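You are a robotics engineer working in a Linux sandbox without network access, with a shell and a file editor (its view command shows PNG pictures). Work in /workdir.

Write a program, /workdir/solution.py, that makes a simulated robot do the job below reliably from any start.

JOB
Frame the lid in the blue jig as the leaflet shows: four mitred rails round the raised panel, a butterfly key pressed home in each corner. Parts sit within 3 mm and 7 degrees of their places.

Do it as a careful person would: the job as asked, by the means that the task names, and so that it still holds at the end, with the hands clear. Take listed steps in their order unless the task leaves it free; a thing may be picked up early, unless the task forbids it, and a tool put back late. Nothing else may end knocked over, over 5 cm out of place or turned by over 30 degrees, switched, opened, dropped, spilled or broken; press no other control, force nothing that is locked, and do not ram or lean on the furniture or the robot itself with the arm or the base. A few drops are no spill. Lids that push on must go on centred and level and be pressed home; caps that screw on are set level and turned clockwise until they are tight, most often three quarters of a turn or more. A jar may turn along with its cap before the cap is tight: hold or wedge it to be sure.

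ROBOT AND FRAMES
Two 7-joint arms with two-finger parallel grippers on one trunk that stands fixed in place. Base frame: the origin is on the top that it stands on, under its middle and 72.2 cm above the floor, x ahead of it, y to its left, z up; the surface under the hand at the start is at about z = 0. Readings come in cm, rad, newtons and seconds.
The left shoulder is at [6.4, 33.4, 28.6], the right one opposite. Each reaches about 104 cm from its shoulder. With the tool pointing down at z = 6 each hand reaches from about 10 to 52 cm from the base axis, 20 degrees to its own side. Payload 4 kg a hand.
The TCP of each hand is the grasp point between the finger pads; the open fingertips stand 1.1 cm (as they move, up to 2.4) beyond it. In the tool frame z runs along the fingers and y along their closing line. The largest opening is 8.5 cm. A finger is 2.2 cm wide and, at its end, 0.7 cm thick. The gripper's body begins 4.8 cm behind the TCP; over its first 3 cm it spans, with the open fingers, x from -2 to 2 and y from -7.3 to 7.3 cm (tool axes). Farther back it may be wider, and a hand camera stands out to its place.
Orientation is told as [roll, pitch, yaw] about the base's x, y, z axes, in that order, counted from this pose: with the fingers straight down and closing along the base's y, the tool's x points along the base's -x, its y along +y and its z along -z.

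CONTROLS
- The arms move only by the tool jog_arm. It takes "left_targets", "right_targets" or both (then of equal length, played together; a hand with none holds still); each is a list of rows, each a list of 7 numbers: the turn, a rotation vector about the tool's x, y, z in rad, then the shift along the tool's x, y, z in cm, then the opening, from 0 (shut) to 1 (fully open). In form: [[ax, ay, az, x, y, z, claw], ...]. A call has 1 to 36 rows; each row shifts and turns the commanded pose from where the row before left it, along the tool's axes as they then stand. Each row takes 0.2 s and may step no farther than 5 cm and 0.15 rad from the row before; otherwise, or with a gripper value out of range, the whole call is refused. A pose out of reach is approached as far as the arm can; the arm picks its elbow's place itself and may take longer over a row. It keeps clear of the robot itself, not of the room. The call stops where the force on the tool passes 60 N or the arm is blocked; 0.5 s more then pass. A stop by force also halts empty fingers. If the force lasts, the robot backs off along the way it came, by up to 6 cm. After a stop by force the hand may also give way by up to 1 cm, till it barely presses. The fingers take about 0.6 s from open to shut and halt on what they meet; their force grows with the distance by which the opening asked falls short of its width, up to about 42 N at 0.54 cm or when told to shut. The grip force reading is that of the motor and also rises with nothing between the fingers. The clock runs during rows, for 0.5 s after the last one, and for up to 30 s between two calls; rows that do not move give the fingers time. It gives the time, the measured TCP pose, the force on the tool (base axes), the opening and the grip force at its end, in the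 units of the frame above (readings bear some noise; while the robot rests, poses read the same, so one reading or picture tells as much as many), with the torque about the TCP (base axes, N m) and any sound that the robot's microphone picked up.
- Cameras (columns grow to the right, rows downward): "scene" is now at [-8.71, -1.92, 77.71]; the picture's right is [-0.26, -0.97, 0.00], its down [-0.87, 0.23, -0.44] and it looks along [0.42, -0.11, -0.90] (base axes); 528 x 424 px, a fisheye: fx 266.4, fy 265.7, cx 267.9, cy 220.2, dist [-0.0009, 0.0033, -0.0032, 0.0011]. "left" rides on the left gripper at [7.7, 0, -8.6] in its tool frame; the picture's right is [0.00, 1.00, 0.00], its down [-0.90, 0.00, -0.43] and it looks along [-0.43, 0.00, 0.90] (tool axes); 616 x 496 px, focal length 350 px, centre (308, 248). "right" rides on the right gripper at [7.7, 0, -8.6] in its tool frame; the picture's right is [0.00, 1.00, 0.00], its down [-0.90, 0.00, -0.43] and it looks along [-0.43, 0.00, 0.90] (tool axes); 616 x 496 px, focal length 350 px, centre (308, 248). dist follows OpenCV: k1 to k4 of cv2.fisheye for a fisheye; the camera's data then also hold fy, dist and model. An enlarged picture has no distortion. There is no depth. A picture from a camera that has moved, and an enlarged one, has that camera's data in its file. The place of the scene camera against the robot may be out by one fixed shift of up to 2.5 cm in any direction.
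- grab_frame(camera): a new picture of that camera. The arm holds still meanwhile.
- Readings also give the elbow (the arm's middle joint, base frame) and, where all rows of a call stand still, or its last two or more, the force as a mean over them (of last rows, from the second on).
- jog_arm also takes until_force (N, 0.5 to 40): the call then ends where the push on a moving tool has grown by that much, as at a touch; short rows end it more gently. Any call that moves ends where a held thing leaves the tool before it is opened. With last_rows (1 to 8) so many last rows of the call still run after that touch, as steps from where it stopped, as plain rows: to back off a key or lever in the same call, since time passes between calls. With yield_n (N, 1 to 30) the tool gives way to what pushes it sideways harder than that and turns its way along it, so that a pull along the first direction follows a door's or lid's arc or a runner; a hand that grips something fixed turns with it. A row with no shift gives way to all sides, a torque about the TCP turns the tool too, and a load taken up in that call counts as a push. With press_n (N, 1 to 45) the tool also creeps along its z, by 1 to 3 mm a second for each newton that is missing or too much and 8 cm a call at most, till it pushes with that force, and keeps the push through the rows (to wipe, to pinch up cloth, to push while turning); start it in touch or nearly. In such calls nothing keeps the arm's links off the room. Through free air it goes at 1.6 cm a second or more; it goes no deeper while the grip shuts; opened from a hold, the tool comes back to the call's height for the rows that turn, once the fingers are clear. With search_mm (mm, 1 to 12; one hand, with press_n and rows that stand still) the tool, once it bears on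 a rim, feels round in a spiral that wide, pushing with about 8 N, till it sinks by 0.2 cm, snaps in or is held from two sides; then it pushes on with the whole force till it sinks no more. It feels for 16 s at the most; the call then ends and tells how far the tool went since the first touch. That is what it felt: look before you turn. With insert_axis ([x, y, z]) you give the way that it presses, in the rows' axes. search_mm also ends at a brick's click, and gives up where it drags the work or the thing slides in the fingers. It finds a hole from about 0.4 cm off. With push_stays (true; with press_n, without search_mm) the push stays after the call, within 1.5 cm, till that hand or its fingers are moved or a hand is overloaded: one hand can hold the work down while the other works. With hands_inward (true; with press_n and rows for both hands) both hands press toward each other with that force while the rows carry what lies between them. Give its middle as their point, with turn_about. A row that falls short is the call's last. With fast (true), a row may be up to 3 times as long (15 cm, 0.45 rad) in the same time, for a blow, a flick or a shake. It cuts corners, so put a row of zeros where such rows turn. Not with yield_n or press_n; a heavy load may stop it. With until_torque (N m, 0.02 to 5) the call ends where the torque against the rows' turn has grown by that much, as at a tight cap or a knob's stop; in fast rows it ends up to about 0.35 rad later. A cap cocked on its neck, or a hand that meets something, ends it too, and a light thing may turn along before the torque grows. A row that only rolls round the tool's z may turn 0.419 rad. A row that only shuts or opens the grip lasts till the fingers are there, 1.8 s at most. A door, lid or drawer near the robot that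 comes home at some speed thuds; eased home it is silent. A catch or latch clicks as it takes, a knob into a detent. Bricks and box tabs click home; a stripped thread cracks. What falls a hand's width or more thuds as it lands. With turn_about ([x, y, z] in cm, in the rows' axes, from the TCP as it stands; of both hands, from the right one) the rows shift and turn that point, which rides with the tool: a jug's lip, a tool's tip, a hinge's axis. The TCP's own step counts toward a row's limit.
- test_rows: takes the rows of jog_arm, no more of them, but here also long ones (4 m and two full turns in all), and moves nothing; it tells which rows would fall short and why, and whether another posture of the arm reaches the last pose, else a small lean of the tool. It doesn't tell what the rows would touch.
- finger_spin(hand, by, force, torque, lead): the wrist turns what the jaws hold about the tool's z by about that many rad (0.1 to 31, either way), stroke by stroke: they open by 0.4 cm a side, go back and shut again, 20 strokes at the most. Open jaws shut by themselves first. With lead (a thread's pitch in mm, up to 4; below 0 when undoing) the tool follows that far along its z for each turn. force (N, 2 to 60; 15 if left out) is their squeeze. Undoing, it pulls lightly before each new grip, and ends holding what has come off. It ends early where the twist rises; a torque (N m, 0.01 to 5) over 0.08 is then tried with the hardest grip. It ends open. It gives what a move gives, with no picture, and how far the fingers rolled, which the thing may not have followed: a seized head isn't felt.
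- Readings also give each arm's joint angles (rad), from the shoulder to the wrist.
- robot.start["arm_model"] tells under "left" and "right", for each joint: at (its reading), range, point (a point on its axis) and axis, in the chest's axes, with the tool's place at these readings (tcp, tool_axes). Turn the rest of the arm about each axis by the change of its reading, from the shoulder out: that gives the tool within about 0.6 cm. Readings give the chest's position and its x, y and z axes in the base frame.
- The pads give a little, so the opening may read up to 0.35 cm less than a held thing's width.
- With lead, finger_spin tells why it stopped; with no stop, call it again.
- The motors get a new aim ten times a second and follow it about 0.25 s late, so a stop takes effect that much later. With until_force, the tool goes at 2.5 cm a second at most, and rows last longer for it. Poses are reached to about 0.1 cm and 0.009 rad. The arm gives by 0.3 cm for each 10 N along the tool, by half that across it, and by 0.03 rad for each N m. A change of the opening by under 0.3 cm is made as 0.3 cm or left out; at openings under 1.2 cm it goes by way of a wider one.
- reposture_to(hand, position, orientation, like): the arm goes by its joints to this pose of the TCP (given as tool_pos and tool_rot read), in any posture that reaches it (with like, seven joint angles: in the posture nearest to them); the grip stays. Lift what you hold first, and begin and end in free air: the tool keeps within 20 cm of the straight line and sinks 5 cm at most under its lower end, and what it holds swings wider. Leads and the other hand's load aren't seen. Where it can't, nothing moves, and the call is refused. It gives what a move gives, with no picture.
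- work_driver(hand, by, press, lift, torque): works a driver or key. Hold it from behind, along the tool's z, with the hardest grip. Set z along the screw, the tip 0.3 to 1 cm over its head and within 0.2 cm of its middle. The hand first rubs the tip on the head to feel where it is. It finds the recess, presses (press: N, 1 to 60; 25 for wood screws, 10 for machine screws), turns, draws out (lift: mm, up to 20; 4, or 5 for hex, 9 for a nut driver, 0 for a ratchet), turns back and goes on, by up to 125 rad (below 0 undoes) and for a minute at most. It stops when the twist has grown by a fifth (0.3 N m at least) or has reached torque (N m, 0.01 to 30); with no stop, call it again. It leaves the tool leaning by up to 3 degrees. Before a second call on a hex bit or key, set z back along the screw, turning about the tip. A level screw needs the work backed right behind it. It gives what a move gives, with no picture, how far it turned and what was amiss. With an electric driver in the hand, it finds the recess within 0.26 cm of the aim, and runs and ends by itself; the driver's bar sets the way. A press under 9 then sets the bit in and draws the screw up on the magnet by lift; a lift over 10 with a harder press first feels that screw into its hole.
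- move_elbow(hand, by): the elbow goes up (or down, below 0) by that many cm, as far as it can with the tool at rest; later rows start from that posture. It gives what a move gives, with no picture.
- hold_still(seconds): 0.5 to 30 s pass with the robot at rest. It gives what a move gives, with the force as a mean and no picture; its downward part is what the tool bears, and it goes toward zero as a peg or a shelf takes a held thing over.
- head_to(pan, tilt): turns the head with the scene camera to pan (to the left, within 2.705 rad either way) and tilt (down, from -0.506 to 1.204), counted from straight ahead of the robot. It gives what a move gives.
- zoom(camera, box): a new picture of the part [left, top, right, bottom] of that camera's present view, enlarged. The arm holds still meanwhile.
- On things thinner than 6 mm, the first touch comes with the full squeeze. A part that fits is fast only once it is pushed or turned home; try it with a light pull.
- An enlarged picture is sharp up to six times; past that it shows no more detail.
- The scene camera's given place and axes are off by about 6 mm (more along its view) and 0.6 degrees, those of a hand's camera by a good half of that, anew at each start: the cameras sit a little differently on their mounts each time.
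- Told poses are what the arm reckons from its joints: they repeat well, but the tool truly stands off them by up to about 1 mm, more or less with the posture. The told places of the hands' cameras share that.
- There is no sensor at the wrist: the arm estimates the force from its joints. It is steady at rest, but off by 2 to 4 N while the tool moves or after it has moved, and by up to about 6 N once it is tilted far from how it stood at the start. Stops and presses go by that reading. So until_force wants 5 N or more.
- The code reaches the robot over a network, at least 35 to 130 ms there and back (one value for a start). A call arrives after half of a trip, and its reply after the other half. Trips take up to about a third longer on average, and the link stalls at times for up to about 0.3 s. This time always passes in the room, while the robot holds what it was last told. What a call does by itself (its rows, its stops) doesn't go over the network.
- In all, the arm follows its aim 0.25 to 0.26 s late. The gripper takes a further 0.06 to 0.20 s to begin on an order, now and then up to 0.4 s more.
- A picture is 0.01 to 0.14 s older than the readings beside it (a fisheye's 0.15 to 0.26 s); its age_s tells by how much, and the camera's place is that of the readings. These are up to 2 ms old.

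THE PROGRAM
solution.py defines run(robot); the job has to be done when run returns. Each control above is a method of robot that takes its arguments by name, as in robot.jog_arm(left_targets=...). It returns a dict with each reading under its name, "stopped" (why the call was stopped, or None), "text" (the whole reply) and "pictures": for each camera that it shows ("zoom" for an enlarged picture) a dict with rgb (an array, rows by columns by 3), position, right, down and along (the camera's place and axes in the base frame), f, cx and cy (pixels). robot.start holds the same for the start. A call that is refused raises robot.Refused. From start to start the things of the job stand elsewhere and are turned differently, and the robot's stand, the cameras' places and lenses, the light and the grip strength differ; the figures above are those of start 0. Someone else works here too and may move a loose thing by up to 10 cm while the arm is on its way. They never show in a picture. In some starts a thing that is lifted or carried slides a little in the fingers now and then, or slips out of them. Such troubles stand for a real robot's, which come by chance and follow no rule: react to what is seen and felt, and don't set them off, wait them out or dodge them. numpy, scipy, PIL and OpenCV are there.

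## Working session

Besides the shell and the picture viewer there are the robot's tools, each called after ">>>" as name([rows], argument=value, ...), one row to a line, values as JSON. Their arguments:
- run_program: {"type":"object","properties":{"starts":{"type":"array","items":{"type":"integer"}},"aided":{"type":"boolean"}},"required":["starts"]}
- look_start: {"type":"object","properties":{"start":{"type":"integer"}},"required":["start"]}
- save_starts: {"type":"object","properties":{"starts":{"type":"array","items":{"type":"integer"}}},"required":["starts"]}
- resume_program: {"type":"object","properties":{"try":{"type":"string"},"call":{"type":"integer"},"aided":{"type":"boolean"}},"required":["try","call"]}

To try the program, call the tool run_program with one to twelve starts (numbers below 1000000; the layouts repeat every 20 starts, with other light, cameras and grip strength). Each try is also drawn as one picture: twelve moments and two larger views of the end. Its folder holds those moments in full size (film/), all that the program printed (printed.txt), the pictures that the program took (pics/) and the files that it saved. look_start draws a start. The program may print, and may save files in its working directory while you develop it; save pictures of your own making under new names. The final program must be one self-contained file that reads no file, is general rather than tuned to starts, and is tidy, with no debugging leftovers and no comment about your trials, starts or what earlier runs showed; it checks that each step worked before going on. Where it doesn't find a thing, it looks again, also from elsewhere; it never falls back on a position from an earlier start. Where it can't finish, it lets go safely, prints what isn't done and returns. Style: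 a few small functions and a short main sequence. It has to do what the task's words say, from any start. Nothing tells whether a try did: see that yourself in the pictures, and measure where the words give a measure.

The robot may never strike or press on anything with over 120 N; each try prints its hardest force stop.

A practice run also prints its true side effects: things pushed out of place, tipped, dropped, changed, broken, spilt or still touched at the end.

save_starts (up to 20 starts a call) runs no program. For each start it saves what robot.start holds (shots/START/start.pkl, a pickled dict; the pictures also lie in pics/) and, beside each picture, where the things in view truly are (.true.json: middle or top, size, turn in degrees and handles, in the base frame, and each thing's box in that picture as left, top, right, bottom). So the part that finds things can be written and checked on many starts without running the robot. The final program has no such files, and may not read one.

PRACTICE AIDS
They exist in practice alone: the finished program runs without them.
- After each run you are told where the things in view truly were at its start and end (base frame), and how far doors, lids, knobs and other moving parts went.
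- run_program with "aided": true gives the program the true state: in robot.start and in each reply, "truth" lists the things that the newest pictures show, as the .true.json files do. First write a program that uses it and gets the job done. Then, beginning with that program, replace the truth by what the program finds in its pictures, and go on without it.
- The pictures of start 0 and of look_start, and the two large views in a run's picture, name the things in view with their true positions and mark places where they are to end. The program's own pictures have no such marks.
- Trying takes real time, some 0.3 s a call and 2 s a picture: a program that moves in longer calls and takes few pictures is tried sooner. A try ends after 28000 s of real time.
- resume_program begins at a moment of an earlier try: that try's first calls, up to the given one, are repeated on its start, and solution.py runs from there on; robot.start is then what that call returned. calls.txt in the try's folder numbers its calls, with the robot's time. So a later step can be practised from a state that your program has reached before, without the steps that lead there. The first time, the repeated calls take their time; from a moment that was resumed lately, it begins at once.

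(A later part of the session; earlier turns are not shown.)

View /workdir/view/scenes0.png

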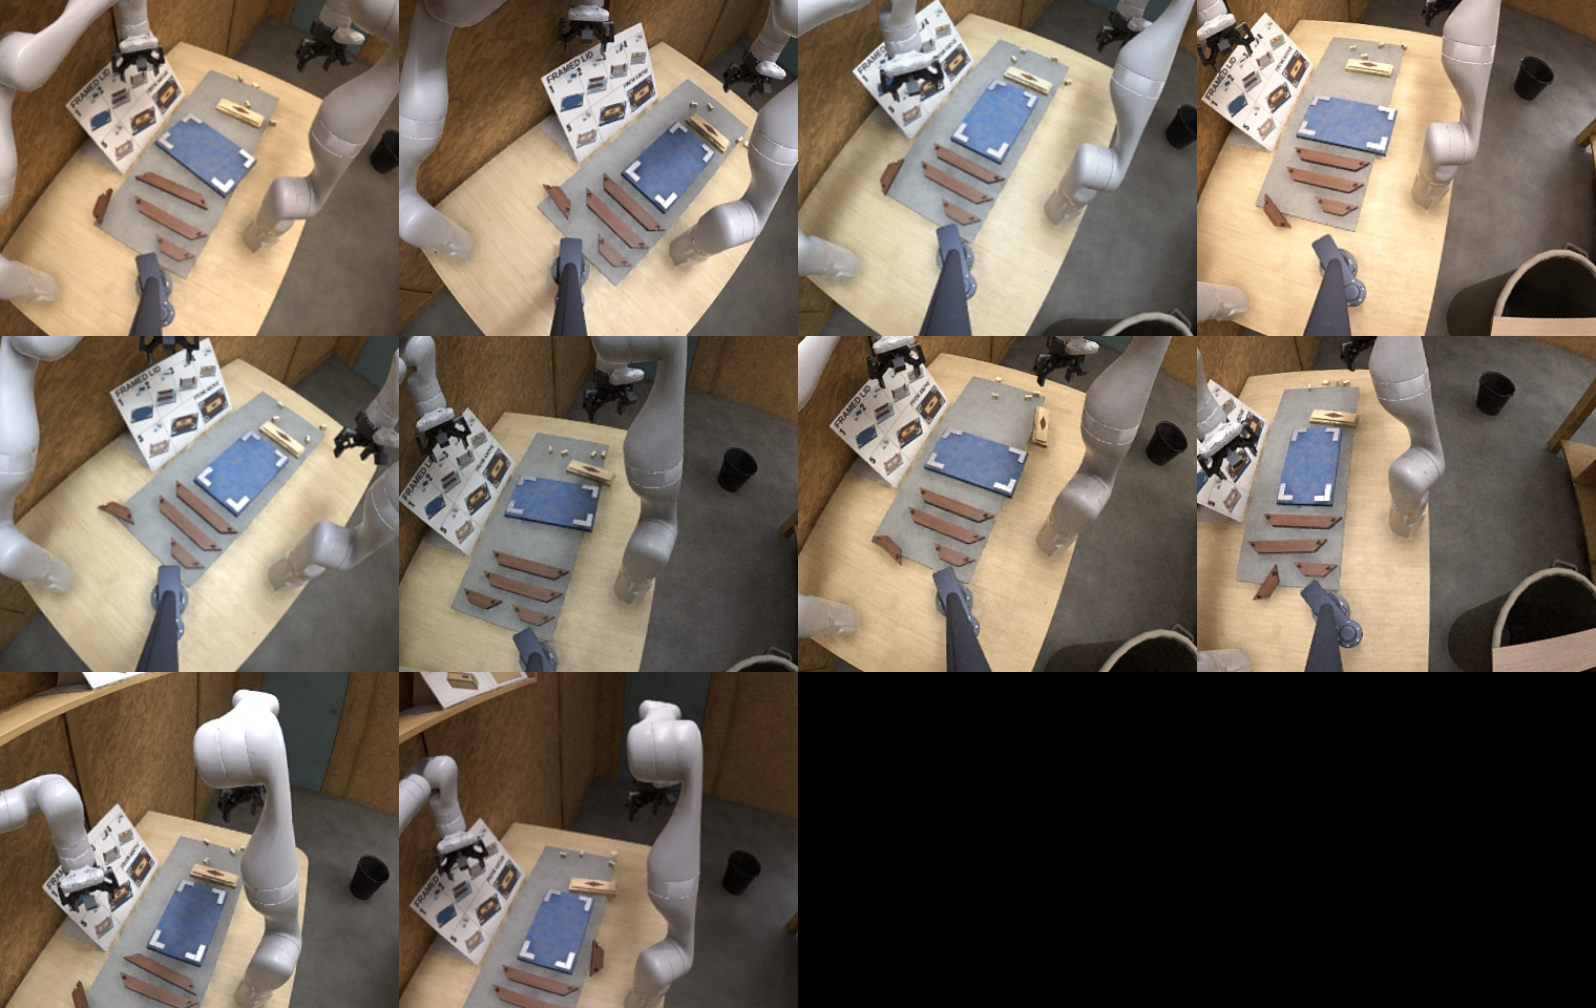

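View /workdir/view/scenes1.png

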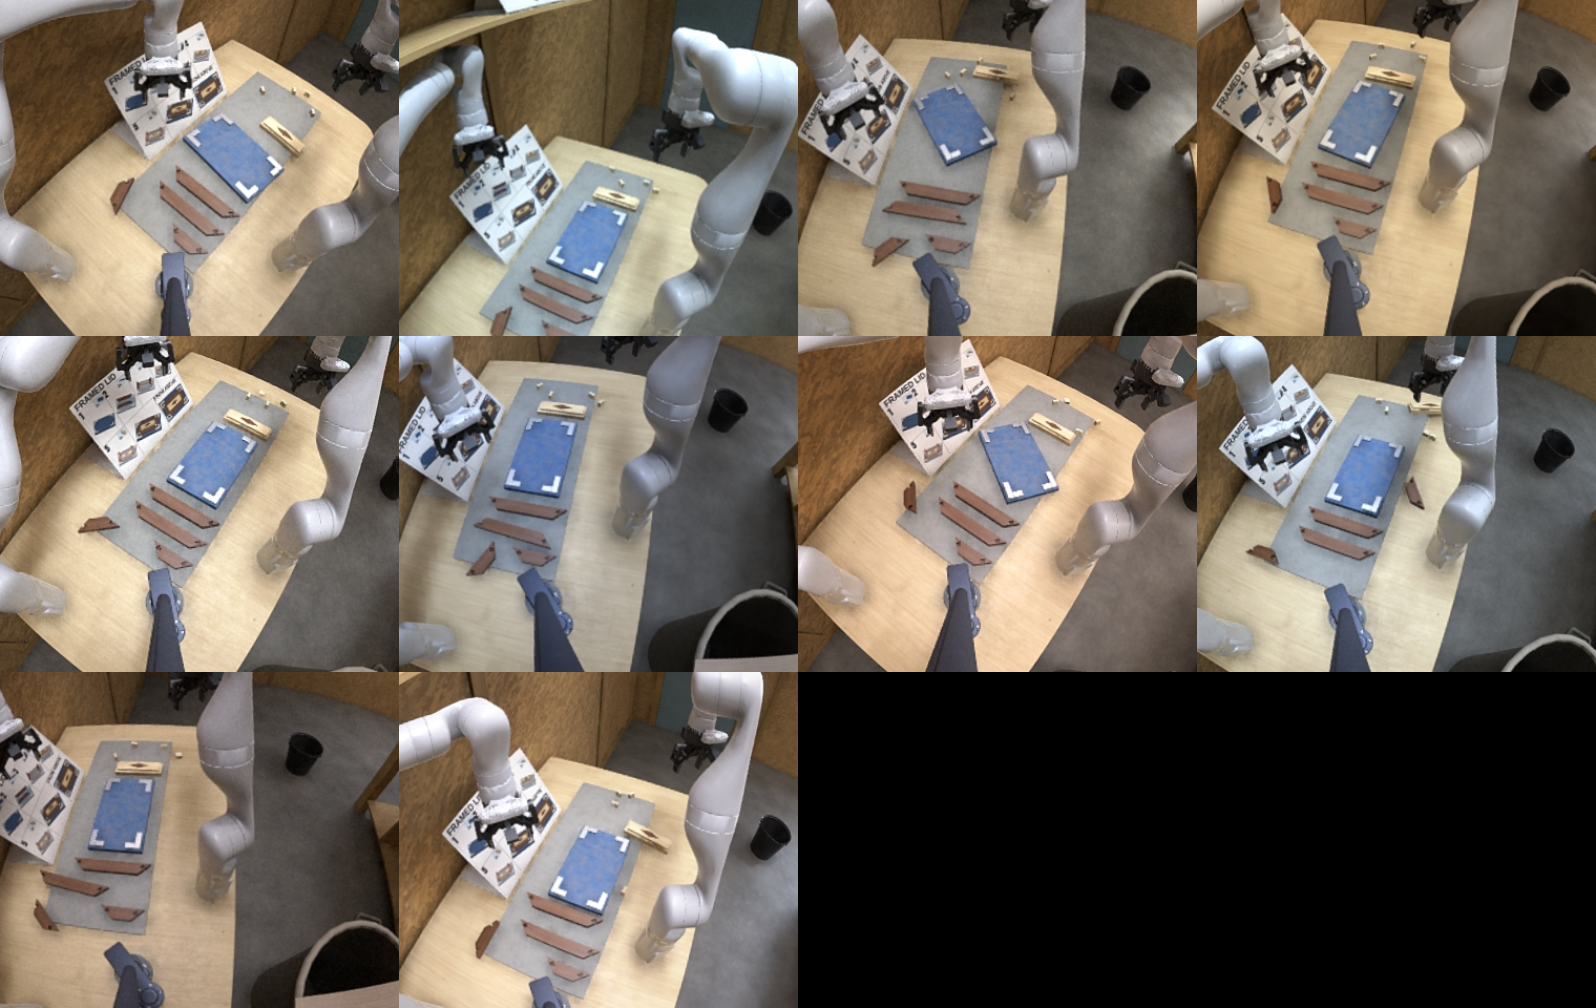

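```bash
cd /workdir; cat > lib0.py <<'E'
import numpy as np, cv2, pickle
from scipy.spatial.transform import Rotation as Rot
R0=np.diag([-1.,1,-1])
def rmat(rpy): return Rot.from_euler('xyz',rpy).as_matrix()@R0
def rpy(R): return Rot.from_matrix(R@R0).as_euler('xyz')
def down(yaw_deg,pitch=0): return Rot.from_euler('z',yaw_deg,degrees=True).as_matrix()@Rot.from_euler('y',pitch,degrees=True).as_matrix()@R0
class Bot:
    def __init__(s,robot):
        s.r=robot; s.last=dict(robot.start); s.claw={'left':1.,'right':1.}
    def upd(s,o):
        s.last.update(o); return o
    def pose(s,h): return np.array(s.last[h+'_tool_pos']),rmat(s.last[h+'_tool_rot'])
    def rows(s,h,p,R,step=4.,ang=.14):
        p0,Ra=s.pose(h); rv=Rot.from_matrix(Ra.T@R).as_rotvec()
        n=int(max(1,np.ceil(np.linalg.norm(p-p0)/step),np.ceil(np.linalg.norm(rv)/ang)))
        out=[]
        for i in range(n):
            Ri=Ra@Rot.from_rotvec(rv*i/n).as_matrix()
            out.append([*(rv/n),*(Ri.T@(p-p0)/n),s.claw[h]])
        return np.array(out).tolist()
    def go(s,h,p,R=None,step=4.,**kw):
        p=np.array(p,float)
        if R is None: R=s.pose(h)[1]
        rows=s.rows(h,p,R,step)
        o=s.upd(s.r.jog_arm(**{h+'_targets':rows},**kw))
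        q,Rq=s.pose(h)
        print('go',h,p.round(2),'err',(q-p).round(2),np.round(Rot.from_matrix(Rq.T@R).as_rotvec(),3),o['stopped'],o[h+'_force'],o[h+'_joint angles'],o['clock'])
        return o
    def grip(s,h,c,n=1):
        s.claw[h]=c
        o=s.upd(s.r.jog_arm(**{h+'_targets':[[0,0,0,0,0,0,c]]*n}))
        print('grip',c,o[h+'_gripper_width'],o[h+'_grasp_force'])
        return o
def proj(pic,P):
    d=np.atleast_2d(P)-pic['position']
    x,y,z=d@pic['right'],d@pic['down'],d@pic['along']
    if pic.get('model')=='fisheye':
        r=np.hypot(x,y); th=np.arctan2(r,z); k=pic['dist']
        td=th*(1+k[0]*th**2+k[1]*th**4+k[2]*th**6+k[3]*th**8)
        return np.c_[pic['cx']+pic['f']*td*x/r,pic['cy']+pic['fy']*td*y/r]
    return np.c_[pic['cx']+pic['f']*x/z,pic['cy']+pic['f']*y/z]
E
cat lib0.py > solution.py; cat >> solution.py <<'E'
def run(robot):
    b=Bot(robot)
    o=b.go('left',[40,25,35]); print(o['text']); print(o.keys(), o['pictures'].keys())
    o=robot.head_to(pan=-0.1,tilt=0.85); print(o['text'], o['pictures'].keys())
    o=robot.grab_frame(camera='scene'); pic=o['pictures']['scene']; print(o['text'])
    u,v=proj(pic,[58.7,-6.4,13.3])[0]
    o=robot.zoom(camera='scene',box=[int(u-70),int(v-70),int(u+70),int(v+70)]); print(o['text']); print({k:(v if k!='rgb' else v.shape) for k,v in o['pictures']['zoom'].items()})
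    b.go('right',[41,-24,38],down(45,-20))
    o=robot.grab_frame(camera='right')
    b.go('right',[41,-24,32],down(45,-35))
    o=robot.grab_frame(camera='right')
    pic=o['pictures']['right']
    u,v=proj(pic,[58.7,-6.4,13.3])[0]
    for du in (-110,0,110):
        for dv in (-60,60):
            o=robot.zoom(camera='right',box=[int(u+du-90),int(v+dv-72),int(u+du+90),int(v+dv+72)]); print(o['text']);print({k:(v if k!='rgb' else v.shape) for k,v in o['pictures']['zoom'].items()})
E
```

```text
(no output)
```

>>> run_program(starts=[0], aided=true)

```text
start 0: the program ran to its end; ended at 7 s after 14 calls; force stops 0; side effects: none; picture: runs/003_start0/film.png
truly, at the start (base frame, cm): blue framing jig middle [37.4, -26.5, 2.7], turned -148.0 degrees; long mitred rail middle [27.2, -12.5, 2.1], turned -131.0 degrees; short mitred rail middle [8.3, -7.4, 2.1], turned 45.0 degrees; long mitred rail middle [17.7, -8.2, 2.1], turned 45.0 degrees; short mitred rail middle [27.2, 10.3, 1.8], turned -26.0 degrees; raised pine panel middle [50.9, -44.6, 2.6], turned 45.0 degrees; maple butterfly key middle [54.2, -49.0, 2.4], turned -2.0 degrees; maple butterfly key middle [44.4, -55.9, 1.2], turned -117.0 degrees; maple butterfly key middle [65.5, -58.5, 0.7], turned 11.0 degrees; maple butterfly key middle [69.0, -52.5, 2.4], turned 177.0 degrees; framed lid leaflet middle [58.7, -6.4, 13.3], turned -45.0 degrees; lid parts board middle [39.2, -25.8, 0.6], turned -45.0 degrees
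truly, at the end (base frame, cm): blue framing jig middle [37.4, -26.5, 2.7], turned -148.0 degrees; long mitred rail middle [27.2, -12.5, 2.1], turned -131.0 degrees; short mitred rail middle [8.3, -7.4, 2.1], turned 45.0 degrees; long mitred rail middle [17.7, -8.2, 2.1], turned 45.0 degrees; short mitred rail middle [27.2, 10.3, 1.8], turned -26.0 degrees; raised pine panel middle [50.9, -44.6, 2.6], turned 45.0 degrees; maple butterfly key middle [44.4, -55.9, 1.2], turned -117.0 degrees; framed lid leaflet middle [58.7, -6.4, 13.3], turned -45.0 degrees; lid parts board middle [39.2, -25.8, 0.6], turned -45.0 degrees
.101, 0.852]
hardest press of base, trunk or arm so far: 81 N
stops so far: 1 dict_keys([])
taken
3.55 times; it has an f, cx and cy of its own
{'position': array([-6.21, -0.94, 80.04]), 'right': array([-1.005e-01, -9.949e-01,  6.000e-04]), 'down': array([-0.7482,  0.0752, -0.6592]), 'along': array([ 0.6558, -0.0667, -0.752 ]), 'f': 946.1, 'cx': 279.2, 'cy': 319.8, 'age_s': 0.18, 'rgb': (528, 528, 3)}
go right [ 41. -24.  38.] err [-0.04 -0.11  0.01] [0.004 0.002 0.001] None [0.8, 0.3, 0.8] [0.065, -0.089, 0.021, 1.768, -0.251, 1.211, -2.34] 5.8
go right [ 41. -24.  32.] err [ 0.1  -0.01  0.06] [-0.004 -0.003  0.005] None [0.5, 0.0, 0.7] [0.204, -0.159, 0.307, 2.142, -0.572, 0.829, -1.922] 6.9
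3.42 times; it has an f, cx and cy of its own
{'position': array([ 33.13, -32.07,  34.79]), 'right': array([-0.7062,  0.708 , -0.0072]), 'down': array([0.346 , 0.3538, 0.869 ]), 'along': array([ 0.6178,  0.6111, -0.4948]), 'f': 1196.0, 'cx': 677.6, 'cy': 477.3, 'age_s': 0.033, 'rgb': (496, 616, 3)}
3.42 times; it has an f, cx and cy of its own
{'position': array([ 33.13, -32.07,  34.79]), 'right': array([-0.7059,  0.7083, -0.007 ]), 'down': array([0.3462, 0.3536, 0.869 ]), 'along': array([ 0.618 ,  0.6109, -0.4948]), 'f': 1196.0, 'cx': 677.6, 'cy': 66.6, 'age_s': 0.026, 'rgb': (496, 616, 3)}
3.42 times; it has an f, cx and cy of its own
{'position': array([ 33.13, -32.07,  34.79]), 'right': array([-0.7057,  0.7085, -0.0069]), 'down': array([0.3464, 0.3535, 0.8689]), 'along': array([ 0.6181,  0.6108, -0.4949]), 'f': 1196.0, 'cx': 301.2, 'cy': 477.3, 'age_s': 0.053, 'rgb': (496, 616, 3)}
3.42 times; it has an f, cx and cy of its own
{'position': array([ 33.13, -32.06,  34.78]), 'right': array([-0.7057,  0.7085, -0.0069]), 'down': array([0.3465, 0.3536, 0.8689]), 'along': array([ 0.6181,  0.6107, -0.495 ]), 'f': 1196.0, 'cx': 301.2, 'cy': 66.6, 'age_s': 0.046, 'rgb': (496, 616, 3)}
3.42 times; it has an f, cx and cy of its own
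{'position': array([ 33.13, -32.06,  34.78]), 'right': array([-0.7057,  0.7085, -0.007 ]), 'down': array([0.3465, 0.3536, 0.8688]), 'along': array([ 0.6181,  0.6106, -0.4951]), 'f': 1196.0, 'cx': -75.3, 'cy': 477.3, 'age_s': 0.049, 'rgb': (496, 616, 3)}
3.42 times; it has an f, cx and cy of its own
{'position': array([ 33.13, -32.06,  34.78]), 'right': array([-0.7057,  0.7085, -0.007 ]), 'down': array([0.3465, 0.3537, 0.8688]), 'along': array([ 0.618 ,  0.6106, -0.4951]), 'f': 1196.0, 'cx': -75.3, 'cy': 66.6, 'age_s': 0.042, 'rgb': (496, 616, 3)}
```

```bash
cd /workdir; ls runs/003_start0/ runs/003_start0/*/; head -c 3500 runs/003_start0/printed.txt; cat runs/003_start0/calls.txt
```

```text
runs/003_start0/:
calls.txt
film
film.png
pics
printed.txt
solution.py

runs/003_start0/film/:
00_0s.png
01_0s.png
02_0s.png
03_3s.png
04_3s.png
05_3s.png
06_3s.png
07_3s.png
08_3s.png
09_7s.png
10_7s.png
11_7s.png

runs/003_start0/pics/:
000_left.json
000_left.png
000_right.json
000_right.png
000_scene.json
000_scene.png
003_scene.json
003_scene.png
004_zoom.json
004_zoom.png
006_right.json
006_right.png
008_right.json
008_right.png
009_zoom.json
009_zoom.png
010_zoom.json
010_zoom.png
011_zoom.json
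011_zoom.png
012_zoom.json
012_zoom.png
013_zoom.json
013_zoom.png
014_zoom.json
014_zoom.png
go left [40. 25. 35.] err [  8.75 -22.94  -6.25] [-0.002 -0.002 -0.001] stopped in row 5 (left hand): the arm was blocked (upper arm on something outside); the commanded pose is now the measured one [1.0, -1.1, -0.5] [0.599, 0.545, -0.047, 1.183, 0.023, 1.415, 2.503] 1.5
clock: 1.5
left_tool_pos: [48.75, 2.06, 28.75]
left_tool_rot: [-0.002, 0.002, -0.003]
left_force: [1.0, -1.1, -0.5]
left_ft_torque: [0.07, 0.06, 0.03]
left_gripper_width: 8.53
left_grasp_force: 0.2
left_joint angles: [0.599, 0.545, -0.047, 1.183, 0.023, 1.415, 2.503]
left_elbow: [24.31, 21.21, 64.58]
right_tool_pos: [36.17, -53.92, 36.59]
right_tool_rot: [0.0, 0.0, 0.0]
right_force: [-0.1, -0.3, 0.0]
right_ft_torque: [0.05, -0.01, 0.02]
right_gripper_width: 8.53
right_grasp_force: 0.0
right_joint angles: [-0.281, 0.127, 0.386, 1.541, -0.047, 1.484, -2.473]
right_elbow: [11.2, -35.09, 70.3]
left joints allow a turn about the tool's z of: [0.698, -6.283]
the left upper arm leant on something, up to 85 N
chest position: [0.01, 0.01, 28.57]
chest axes: [[1.0, 0.0001, 0.0001], [-0.0001, 1.0, -0.0005], [-0.0001, 0.0005, 1.0]]
head pan, tilt: [-0.258, 1.119]
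hardest press of base, trunk or arm so far: 81 N
stops so far: 1
stopped in row 5 (left hand): the arm was blocked (upper arm on something outside); the commanded pose is now the measured one
dict_keys(['stopped', 'text', 'clock', 'left_tool_pos', 'left_tool_rot', 'left_force', 'left_ft_torque', 'left_gripper_width', 'left_grasp_force', 'left_joint angles', 'left_elbow', 'right_tool_pos', 'right_tool_rot', 'right_force', 'right_ft_torque', 'right_gripper_width', 'right_grasp_force', 'right_joint angles', 'right_elbow', "left joints allow a turn about the tool's z of", 'the left upper arm leant on something, up to 85 N', 'chest position', 'chest axes', 'head pan, tilt', 'hardest press of base, trunk or arm so far', 'stops so far', 'stopped in row 5 (left hand)', 'truth', 'pictures']) dict_keys([])
clock: 2.8
left_tool_pos: [48.76, 2.06, 28.73]
left_tool_rot: [0.0, 0.0, -0.002]
left_force: [0.7, -1.1, -0.1]
left_ft_torque: [0.12, 0.04, 0.06]
left_gripper_width: 8.53
left_grasp_force: 0.0
left_joint angles: [0.599, 0.545, -0.047, 1.183, 0.024, 1.414, 2.501]
left_elbow: [24.31, 21.21, 64.58]
right_tool_pos: [36.16, -53.95, 36.6]
right_tool_rot: [0.0, 0.0, 0.0]
right_force: [0.0, -0.4, -0.1]
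right_ft_torque: [0.06, 0.0, 0.01]
right_gripper_width: 8.53
right_grasp_force: 0.2
right_joint angles: [-0.281, 0.127, 0.386, 1.541, -0.047, 1.484, -2.473]
right_elbow: [11.2, -35.09, 70.3]
the left upper arm leant on something, up to 55 N
chest position: [0.01, 0.01, 28.57]
chest axes: [[1.0, 0.0, 0.0001], [0.0, 1.0, -0.0006], [-0.0001, 0.0006, 1.0]]
head pan, tilt: [-0.101, 0.852]
hardest press of base, trunk or arm so far: 81 N
stops so far: 1 dict_keys([])
taken
3.55 times; it has an f, cx and cy of its own
{'position': array([-6.21, -0.94, 80.04]), 'right': array([-1.005e-01, -9.949e-01,  6.000e-04]), 'down': array([-0.7482,  0.0752, -0.6592]), 'along': array([ 0.6558, -0.0667, -0.752 ]), 'f': 946.1, 'cx': 279.2, 'cy': 319.8, 'age_s': 0.18, 'rgb': (528, 528, 3)}
go right [ 41. -24.  38.] err [-0.04 -0.11  0.01] [0.004 0.002 0.001] None [0.8, 0.3, 0.8] [0.065, -0.089, 0.021, 1.768, -0.251, 1.211, -2.34] 5.8
go right [ 41. -24.  32.] err [ 0.1  -0.01  0.06] [-0.004 -0.003  0.005] None [0.5, 0.0, 0.7] [0.204, -0.159, 0.307, 2.142, -0.572, 0.829, -1.922] 6.9
3.42 times; it has an f, cx and cy of its own
{'position': array([ 33.13, -32.07,1 1.5 s jog_arm
2 2.8 s head_to
3 2.8 s grab_frame
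4 2.9 s zoom
5 5.8 s jog_arm
6 5.8 s grab_frame
7 6.9 s jog_arm
8 6.9 s grab_frame
9 7.0 s zoom
10 7.1 s zoom
11 7.1 s zoom
12 7.2 s zoom
13 7.2 s zoom
14 7.3 s zoom
```

View /workdir/runs/003_start0/film.png

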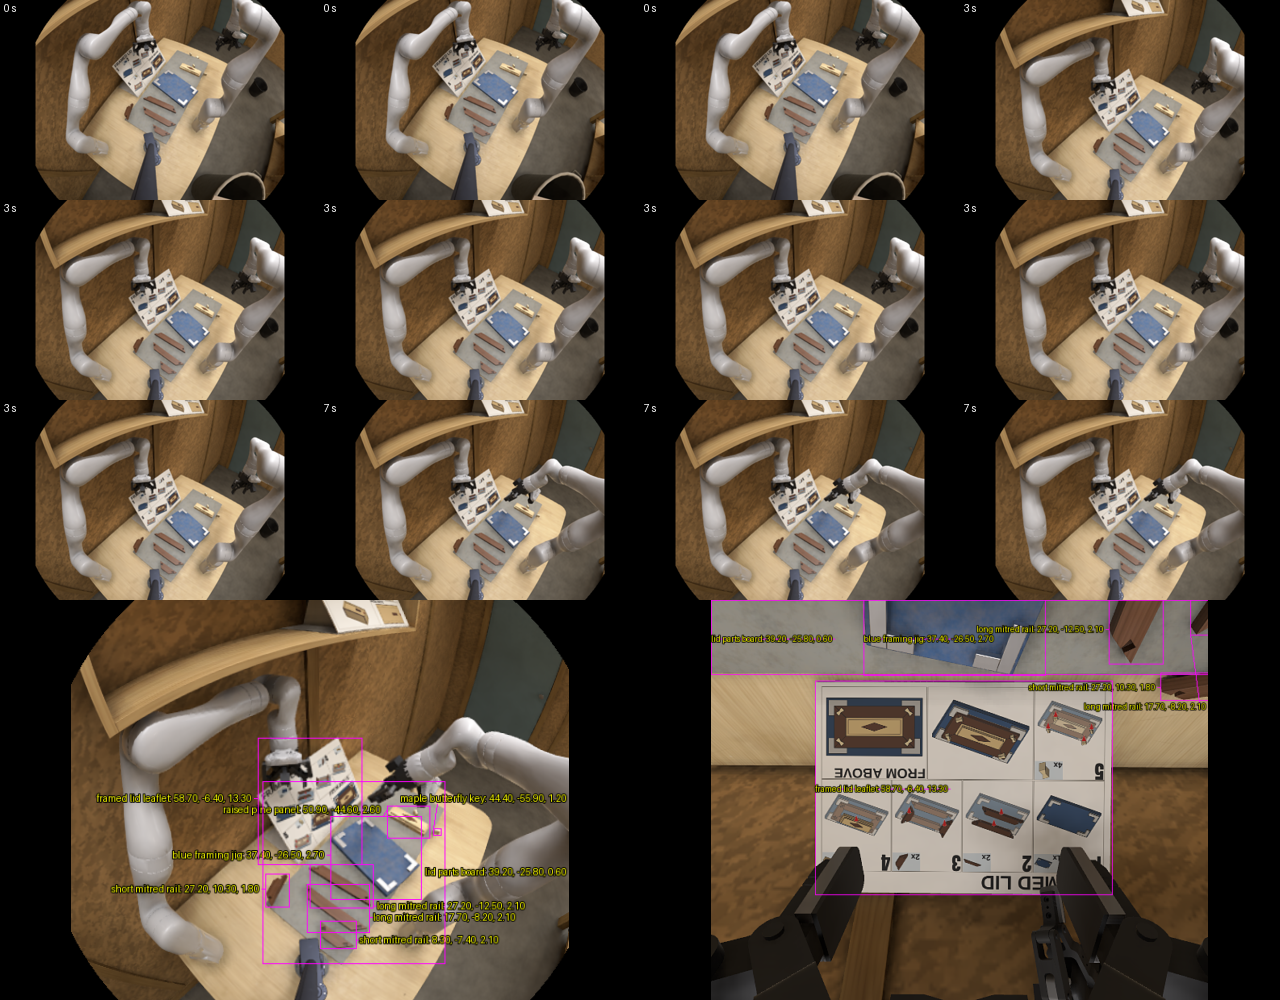

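```bash
cd /workdir; python3 -c "
import cv2,numpy as np
I=[cv2.imread(f'runs/003_start0/pics/{i:03d}_zoom.png') for i in range(9,15)]
r=lambda a:a[::-1,::-1]
cv2.imwrite('view/leaf_a.png',np.hstack([r(I[5]),r(I[3]),r(I[1])]))
cv2.imwrite('view/leaf_b.png',np.hstack([r(I[4]),r(I[2]),r(I[0])]))
"
```

```text
(no output)
```

View /workdir/view/leaf_a.png

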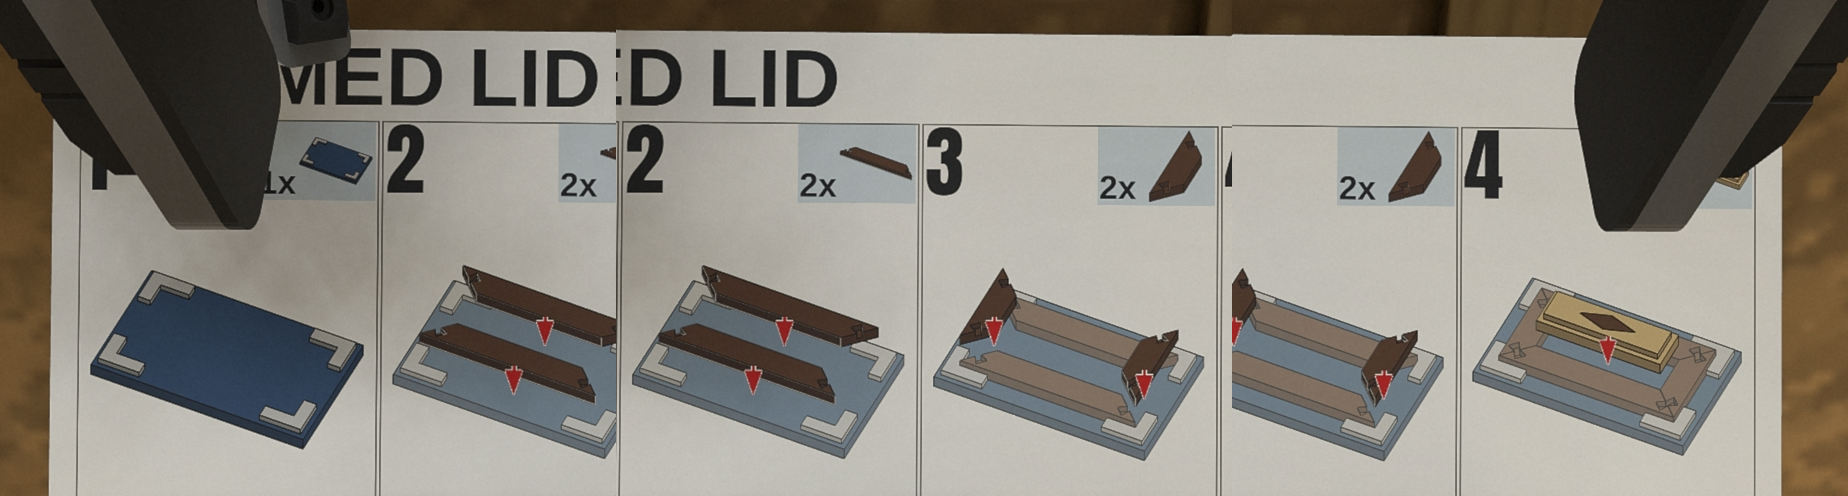

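View /workdir/view/leaf_b.png

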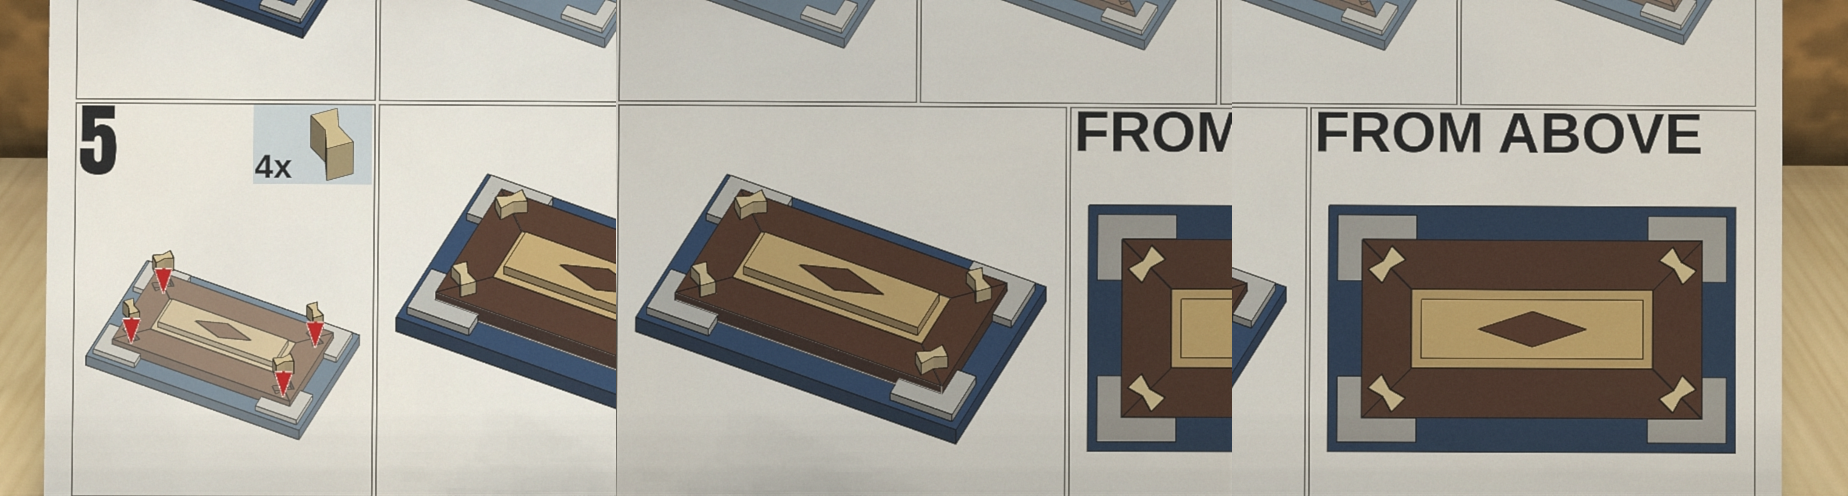

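```bash
cd /workdir; cat >> lib0.py <<'E'
def zoom_at(robot,cam,pic,P,k=6):
    u,v=proj(pic,P)[0]; H,W=pic['rgb'].shape[:2]
    w,h=W/k/2,H/k/2
    u=np.clip(u,w,W-w); v=np.clip(v,h,H-h)
    return robot.zoom(camera=cam,box=[int(u-w),int(v-h),int(u+w),int(v+h)])['pictures']['zoom']
def cam_over(b,h,P,dist,yaw,pitch=0):
    R=down(yaw,pitch); c=np.array(P)+[0,0,dist]
    return b.go(h,c-R@np.array([7.7,0,-8.6]),R)
E
cat lib0.py > solution.py; cat >> solution.py <<'E'
def run(robot):
    b=Bot(robot)
    for pan,tilt in [(0.8,0.3),(0,0.3),(1.5,0.6),(-1.5,0.8)]:
        robot.head_to(pan=pan,tilt=tilt); robot.grab_frame(camera='scene')
    robot.head_to(pan=-0.4,tilt=1.2)
    b.go('right',[45,-45,22],down(-45,0))
    # keys
    b.go('right',[56,-51,9],down(-45,0))
    pic=robot.grab_frame(camera='right')['pictures']['right']
    zoom_at(robot,'right',pic,[54.2,-49,2.4],4)
    zoom_at(robot,'right',pic,[65.5,-58.5,0.7],6)
    zoom_at(robot,'right',pic,[69,-52.5,2.4],6)
    b.go('right',[48,-42,12],down(-45,0))
    pic=robot.grab_frame(camera='right')['pictures']['right']
    b.go('right',[38,-27,16],down(-58,0))
    pic=robot.grab_frame(camera='right')['pictures']['right']
    b.go('right',[38,-27,18],down(122-180,25))
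    pic=robot.grab_frame(camera='right')['pictures']['right']
    b.go('right',[30,-16,12],down(-45,0))
    pic=robot.grab_frame(camera='right')['pictures']['right']
    a=np.radians(-131); d=np.array([np.cos(a),np.sin(a),0])
    zoom_at(robot,'right',pic,np.array([27.2,-12.5,3])+10.5*d,4)
    zoom_at(robot,'right',pic,np.array([27.2,-12.5,3])-10.5*d,4)
E
```

```text
(no output)
```

>>> run_program(starts=[0], aided=true)

```text
start 0: the program ran to its end; ended at 24 s after 25 calls; force stops 0; side effects: none; picture: runs/004_start0/film.png
truly, at the start (base frame, cm): blue framing jig middle [37.4, -26.5, 2.7], turned -148.0 degrees; long mitred rail middle [27.2, -12.5, 2.1], turned -131.0 degrees; short mitred rail middle [8.3, -7.4, 2.1], turned 45.0 degrees; long mitred rail middle [17.7, -8.2, 2.1], turned 45.0 degrees; short mitred rail middle [27.2, 10.3, 1.8], turned -26.0 degrees; raised pine panel middle [50.9, -44.6, 2.6], turned 45.0 degrees; maple butterfly key middle [54.2, -49.0, 2.4], turned -2.0 degrees; maple butterfly key middle [44.4, -55.9, 1.2], turned -117.0 degrees; maple butterfly key middle [65.5, -58.5, 0.7], turned 11.0 degrees; maple butterfly key middle [69.0, -52.5, 2.4], turned 177.0 degrees; framed lid leaflet middle [58.7, -6.4, 13.3], turned -45.0 degrees; lid parts board middle [39.2, -25.8, 0.6], turned -45.0 degrees
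truly, at the end (base frame, cm): blue framing jig middle [37.4, -26.5, 2.7], turned -148.0 degrees; long mitred rail middle [27.2, -12.5, 2.1], turned -131.0 degrees; short mitred rail middle [8.3, -7.4, 2.1], turned 45.0 degrees; long mitred rail middle [17.7, -8.2, 2.1], turned 45.0 degrees; raised pine panel middle [50.9, -44.6, 2.6], turned 45.0 degrees; maple butterfly key middle [44.4, -55.9, 1.2], turned -117.0 degrees; lid parts board middle [39.2, -25.8, 0.6], turned -45.0 degrees; framed lid leaflet middle [58.7, -6.4, 13.3], turned -45.0 degrees
go right [ 45. -45.  22.] err [ 0.04  0.02 -0.02] [-0.003  0.004  0.002] None [-1.5, -0.2, 1.4] [0.52, 0.538, 1.227, 1.789, -0.539, 1.203, -3.06] 12.9
go right [ 56. -51.   9.] err [-0.08  0.03 -0.04] [ 0.003 -0.002 -0.006] None [-0.9, 0.2, 0.5] [0.209, 0.965, 1.066, 1.527, -0.892, 1.192, -2.911] 15.2
go right [ 48. -42.  12.] err [ 0.   -0.07  0.05] [-0.003 -0.003  0.003] None [-0.1, -0.6, -0.7] [0.508, 0.778, 1.169, 1.862, -0.815, 1.087, -2.936] 17.6
go right [ 38. -27.  16.] err [0.01 0.04 0.  ] [0.002 0.002 0.   ] None [0.1, 0.2, 0.1] [1.138, 1.103, 1.922, 2.142, -0.997, 1.585, -3.061] 19.3
go right [ 38. -27.  18.] err [-0.05 -0.01 -0.07] [0.004 0.002 0.003] None [0.3, 0.7, 1.8] [0.756, 0.965, 1.625, 1.958, -0.923, 1.827, -2.981] 21.5
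go right [ 30. -16.  12.] err [ 0.03 -0.05  0.15] [ 0.    -0.007 -0.004] None [0.1, -0.2, 0.7] [1.513, 1.293, 2.012, 2.286, -1.068, 1.709, -3.06] 23.7
```

```bash
cd /workdir; ls runs/004_start0/pics/*.png; cat > m.py <<'E'
import sys,cv2,numpy as np
out,cols,sc=sys.argv[1],int(sys.argv[2]),float(sys.argv[3])
I=[cv2.imread(f) for f in sys.argv[4:]]
H=max(i.shape[0] for i in I); W=max(i.shape[1] for i in I)
I=[np.pad(i,((0,H-i.shape[0]),(0,W-i.shape[1]),(0,0))) for i in I]
while len(I)%cols: I.append(I[0]*0)
m=np.vstack([np.hstack(I[r:r+cols]) for r in range(0,len(I),cols)])
cv2.imwrite('view/'+out+'.png',cv2.resize(m,None,fx=sc,fy=sc,interpolation=cv2.INTER_AREA))
E
P=runs/004_start0/pics; python3 m.py a 2 1 $P/00[2468]_scene.png; python3 m.py b 3 1 $P/01[2-9]*.png $P/02*.png
```

```text
runs/004_start0/pics/000_left.png
runs/004_start0/pics/000_right.png
runs/004_start0/pics/000_scene.png
runs/004_start0/pics/002_scene.png
runs/004_start0/pics/004_scene.png
runs/004_start0/pics/006_scene.png
runs/004_start0/pics/008_scene.png
runs/004_start0/pics/013_right.png
runs/004_start0/pics/014_zoom.png
runs/004_start0/pics/015_zoom.png
runs/004_start0/pics/016_zoom.png
runs/004_start0/pics/018_right.png
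runs/004_start0/pics/020_right.png
runs/004_start0/pics/023_right.png
runs/004_start0/pics/025_right.png
runs/004_start0/pics/026_zoom.png
runs/004_start0/pics/027_zoom.png
```

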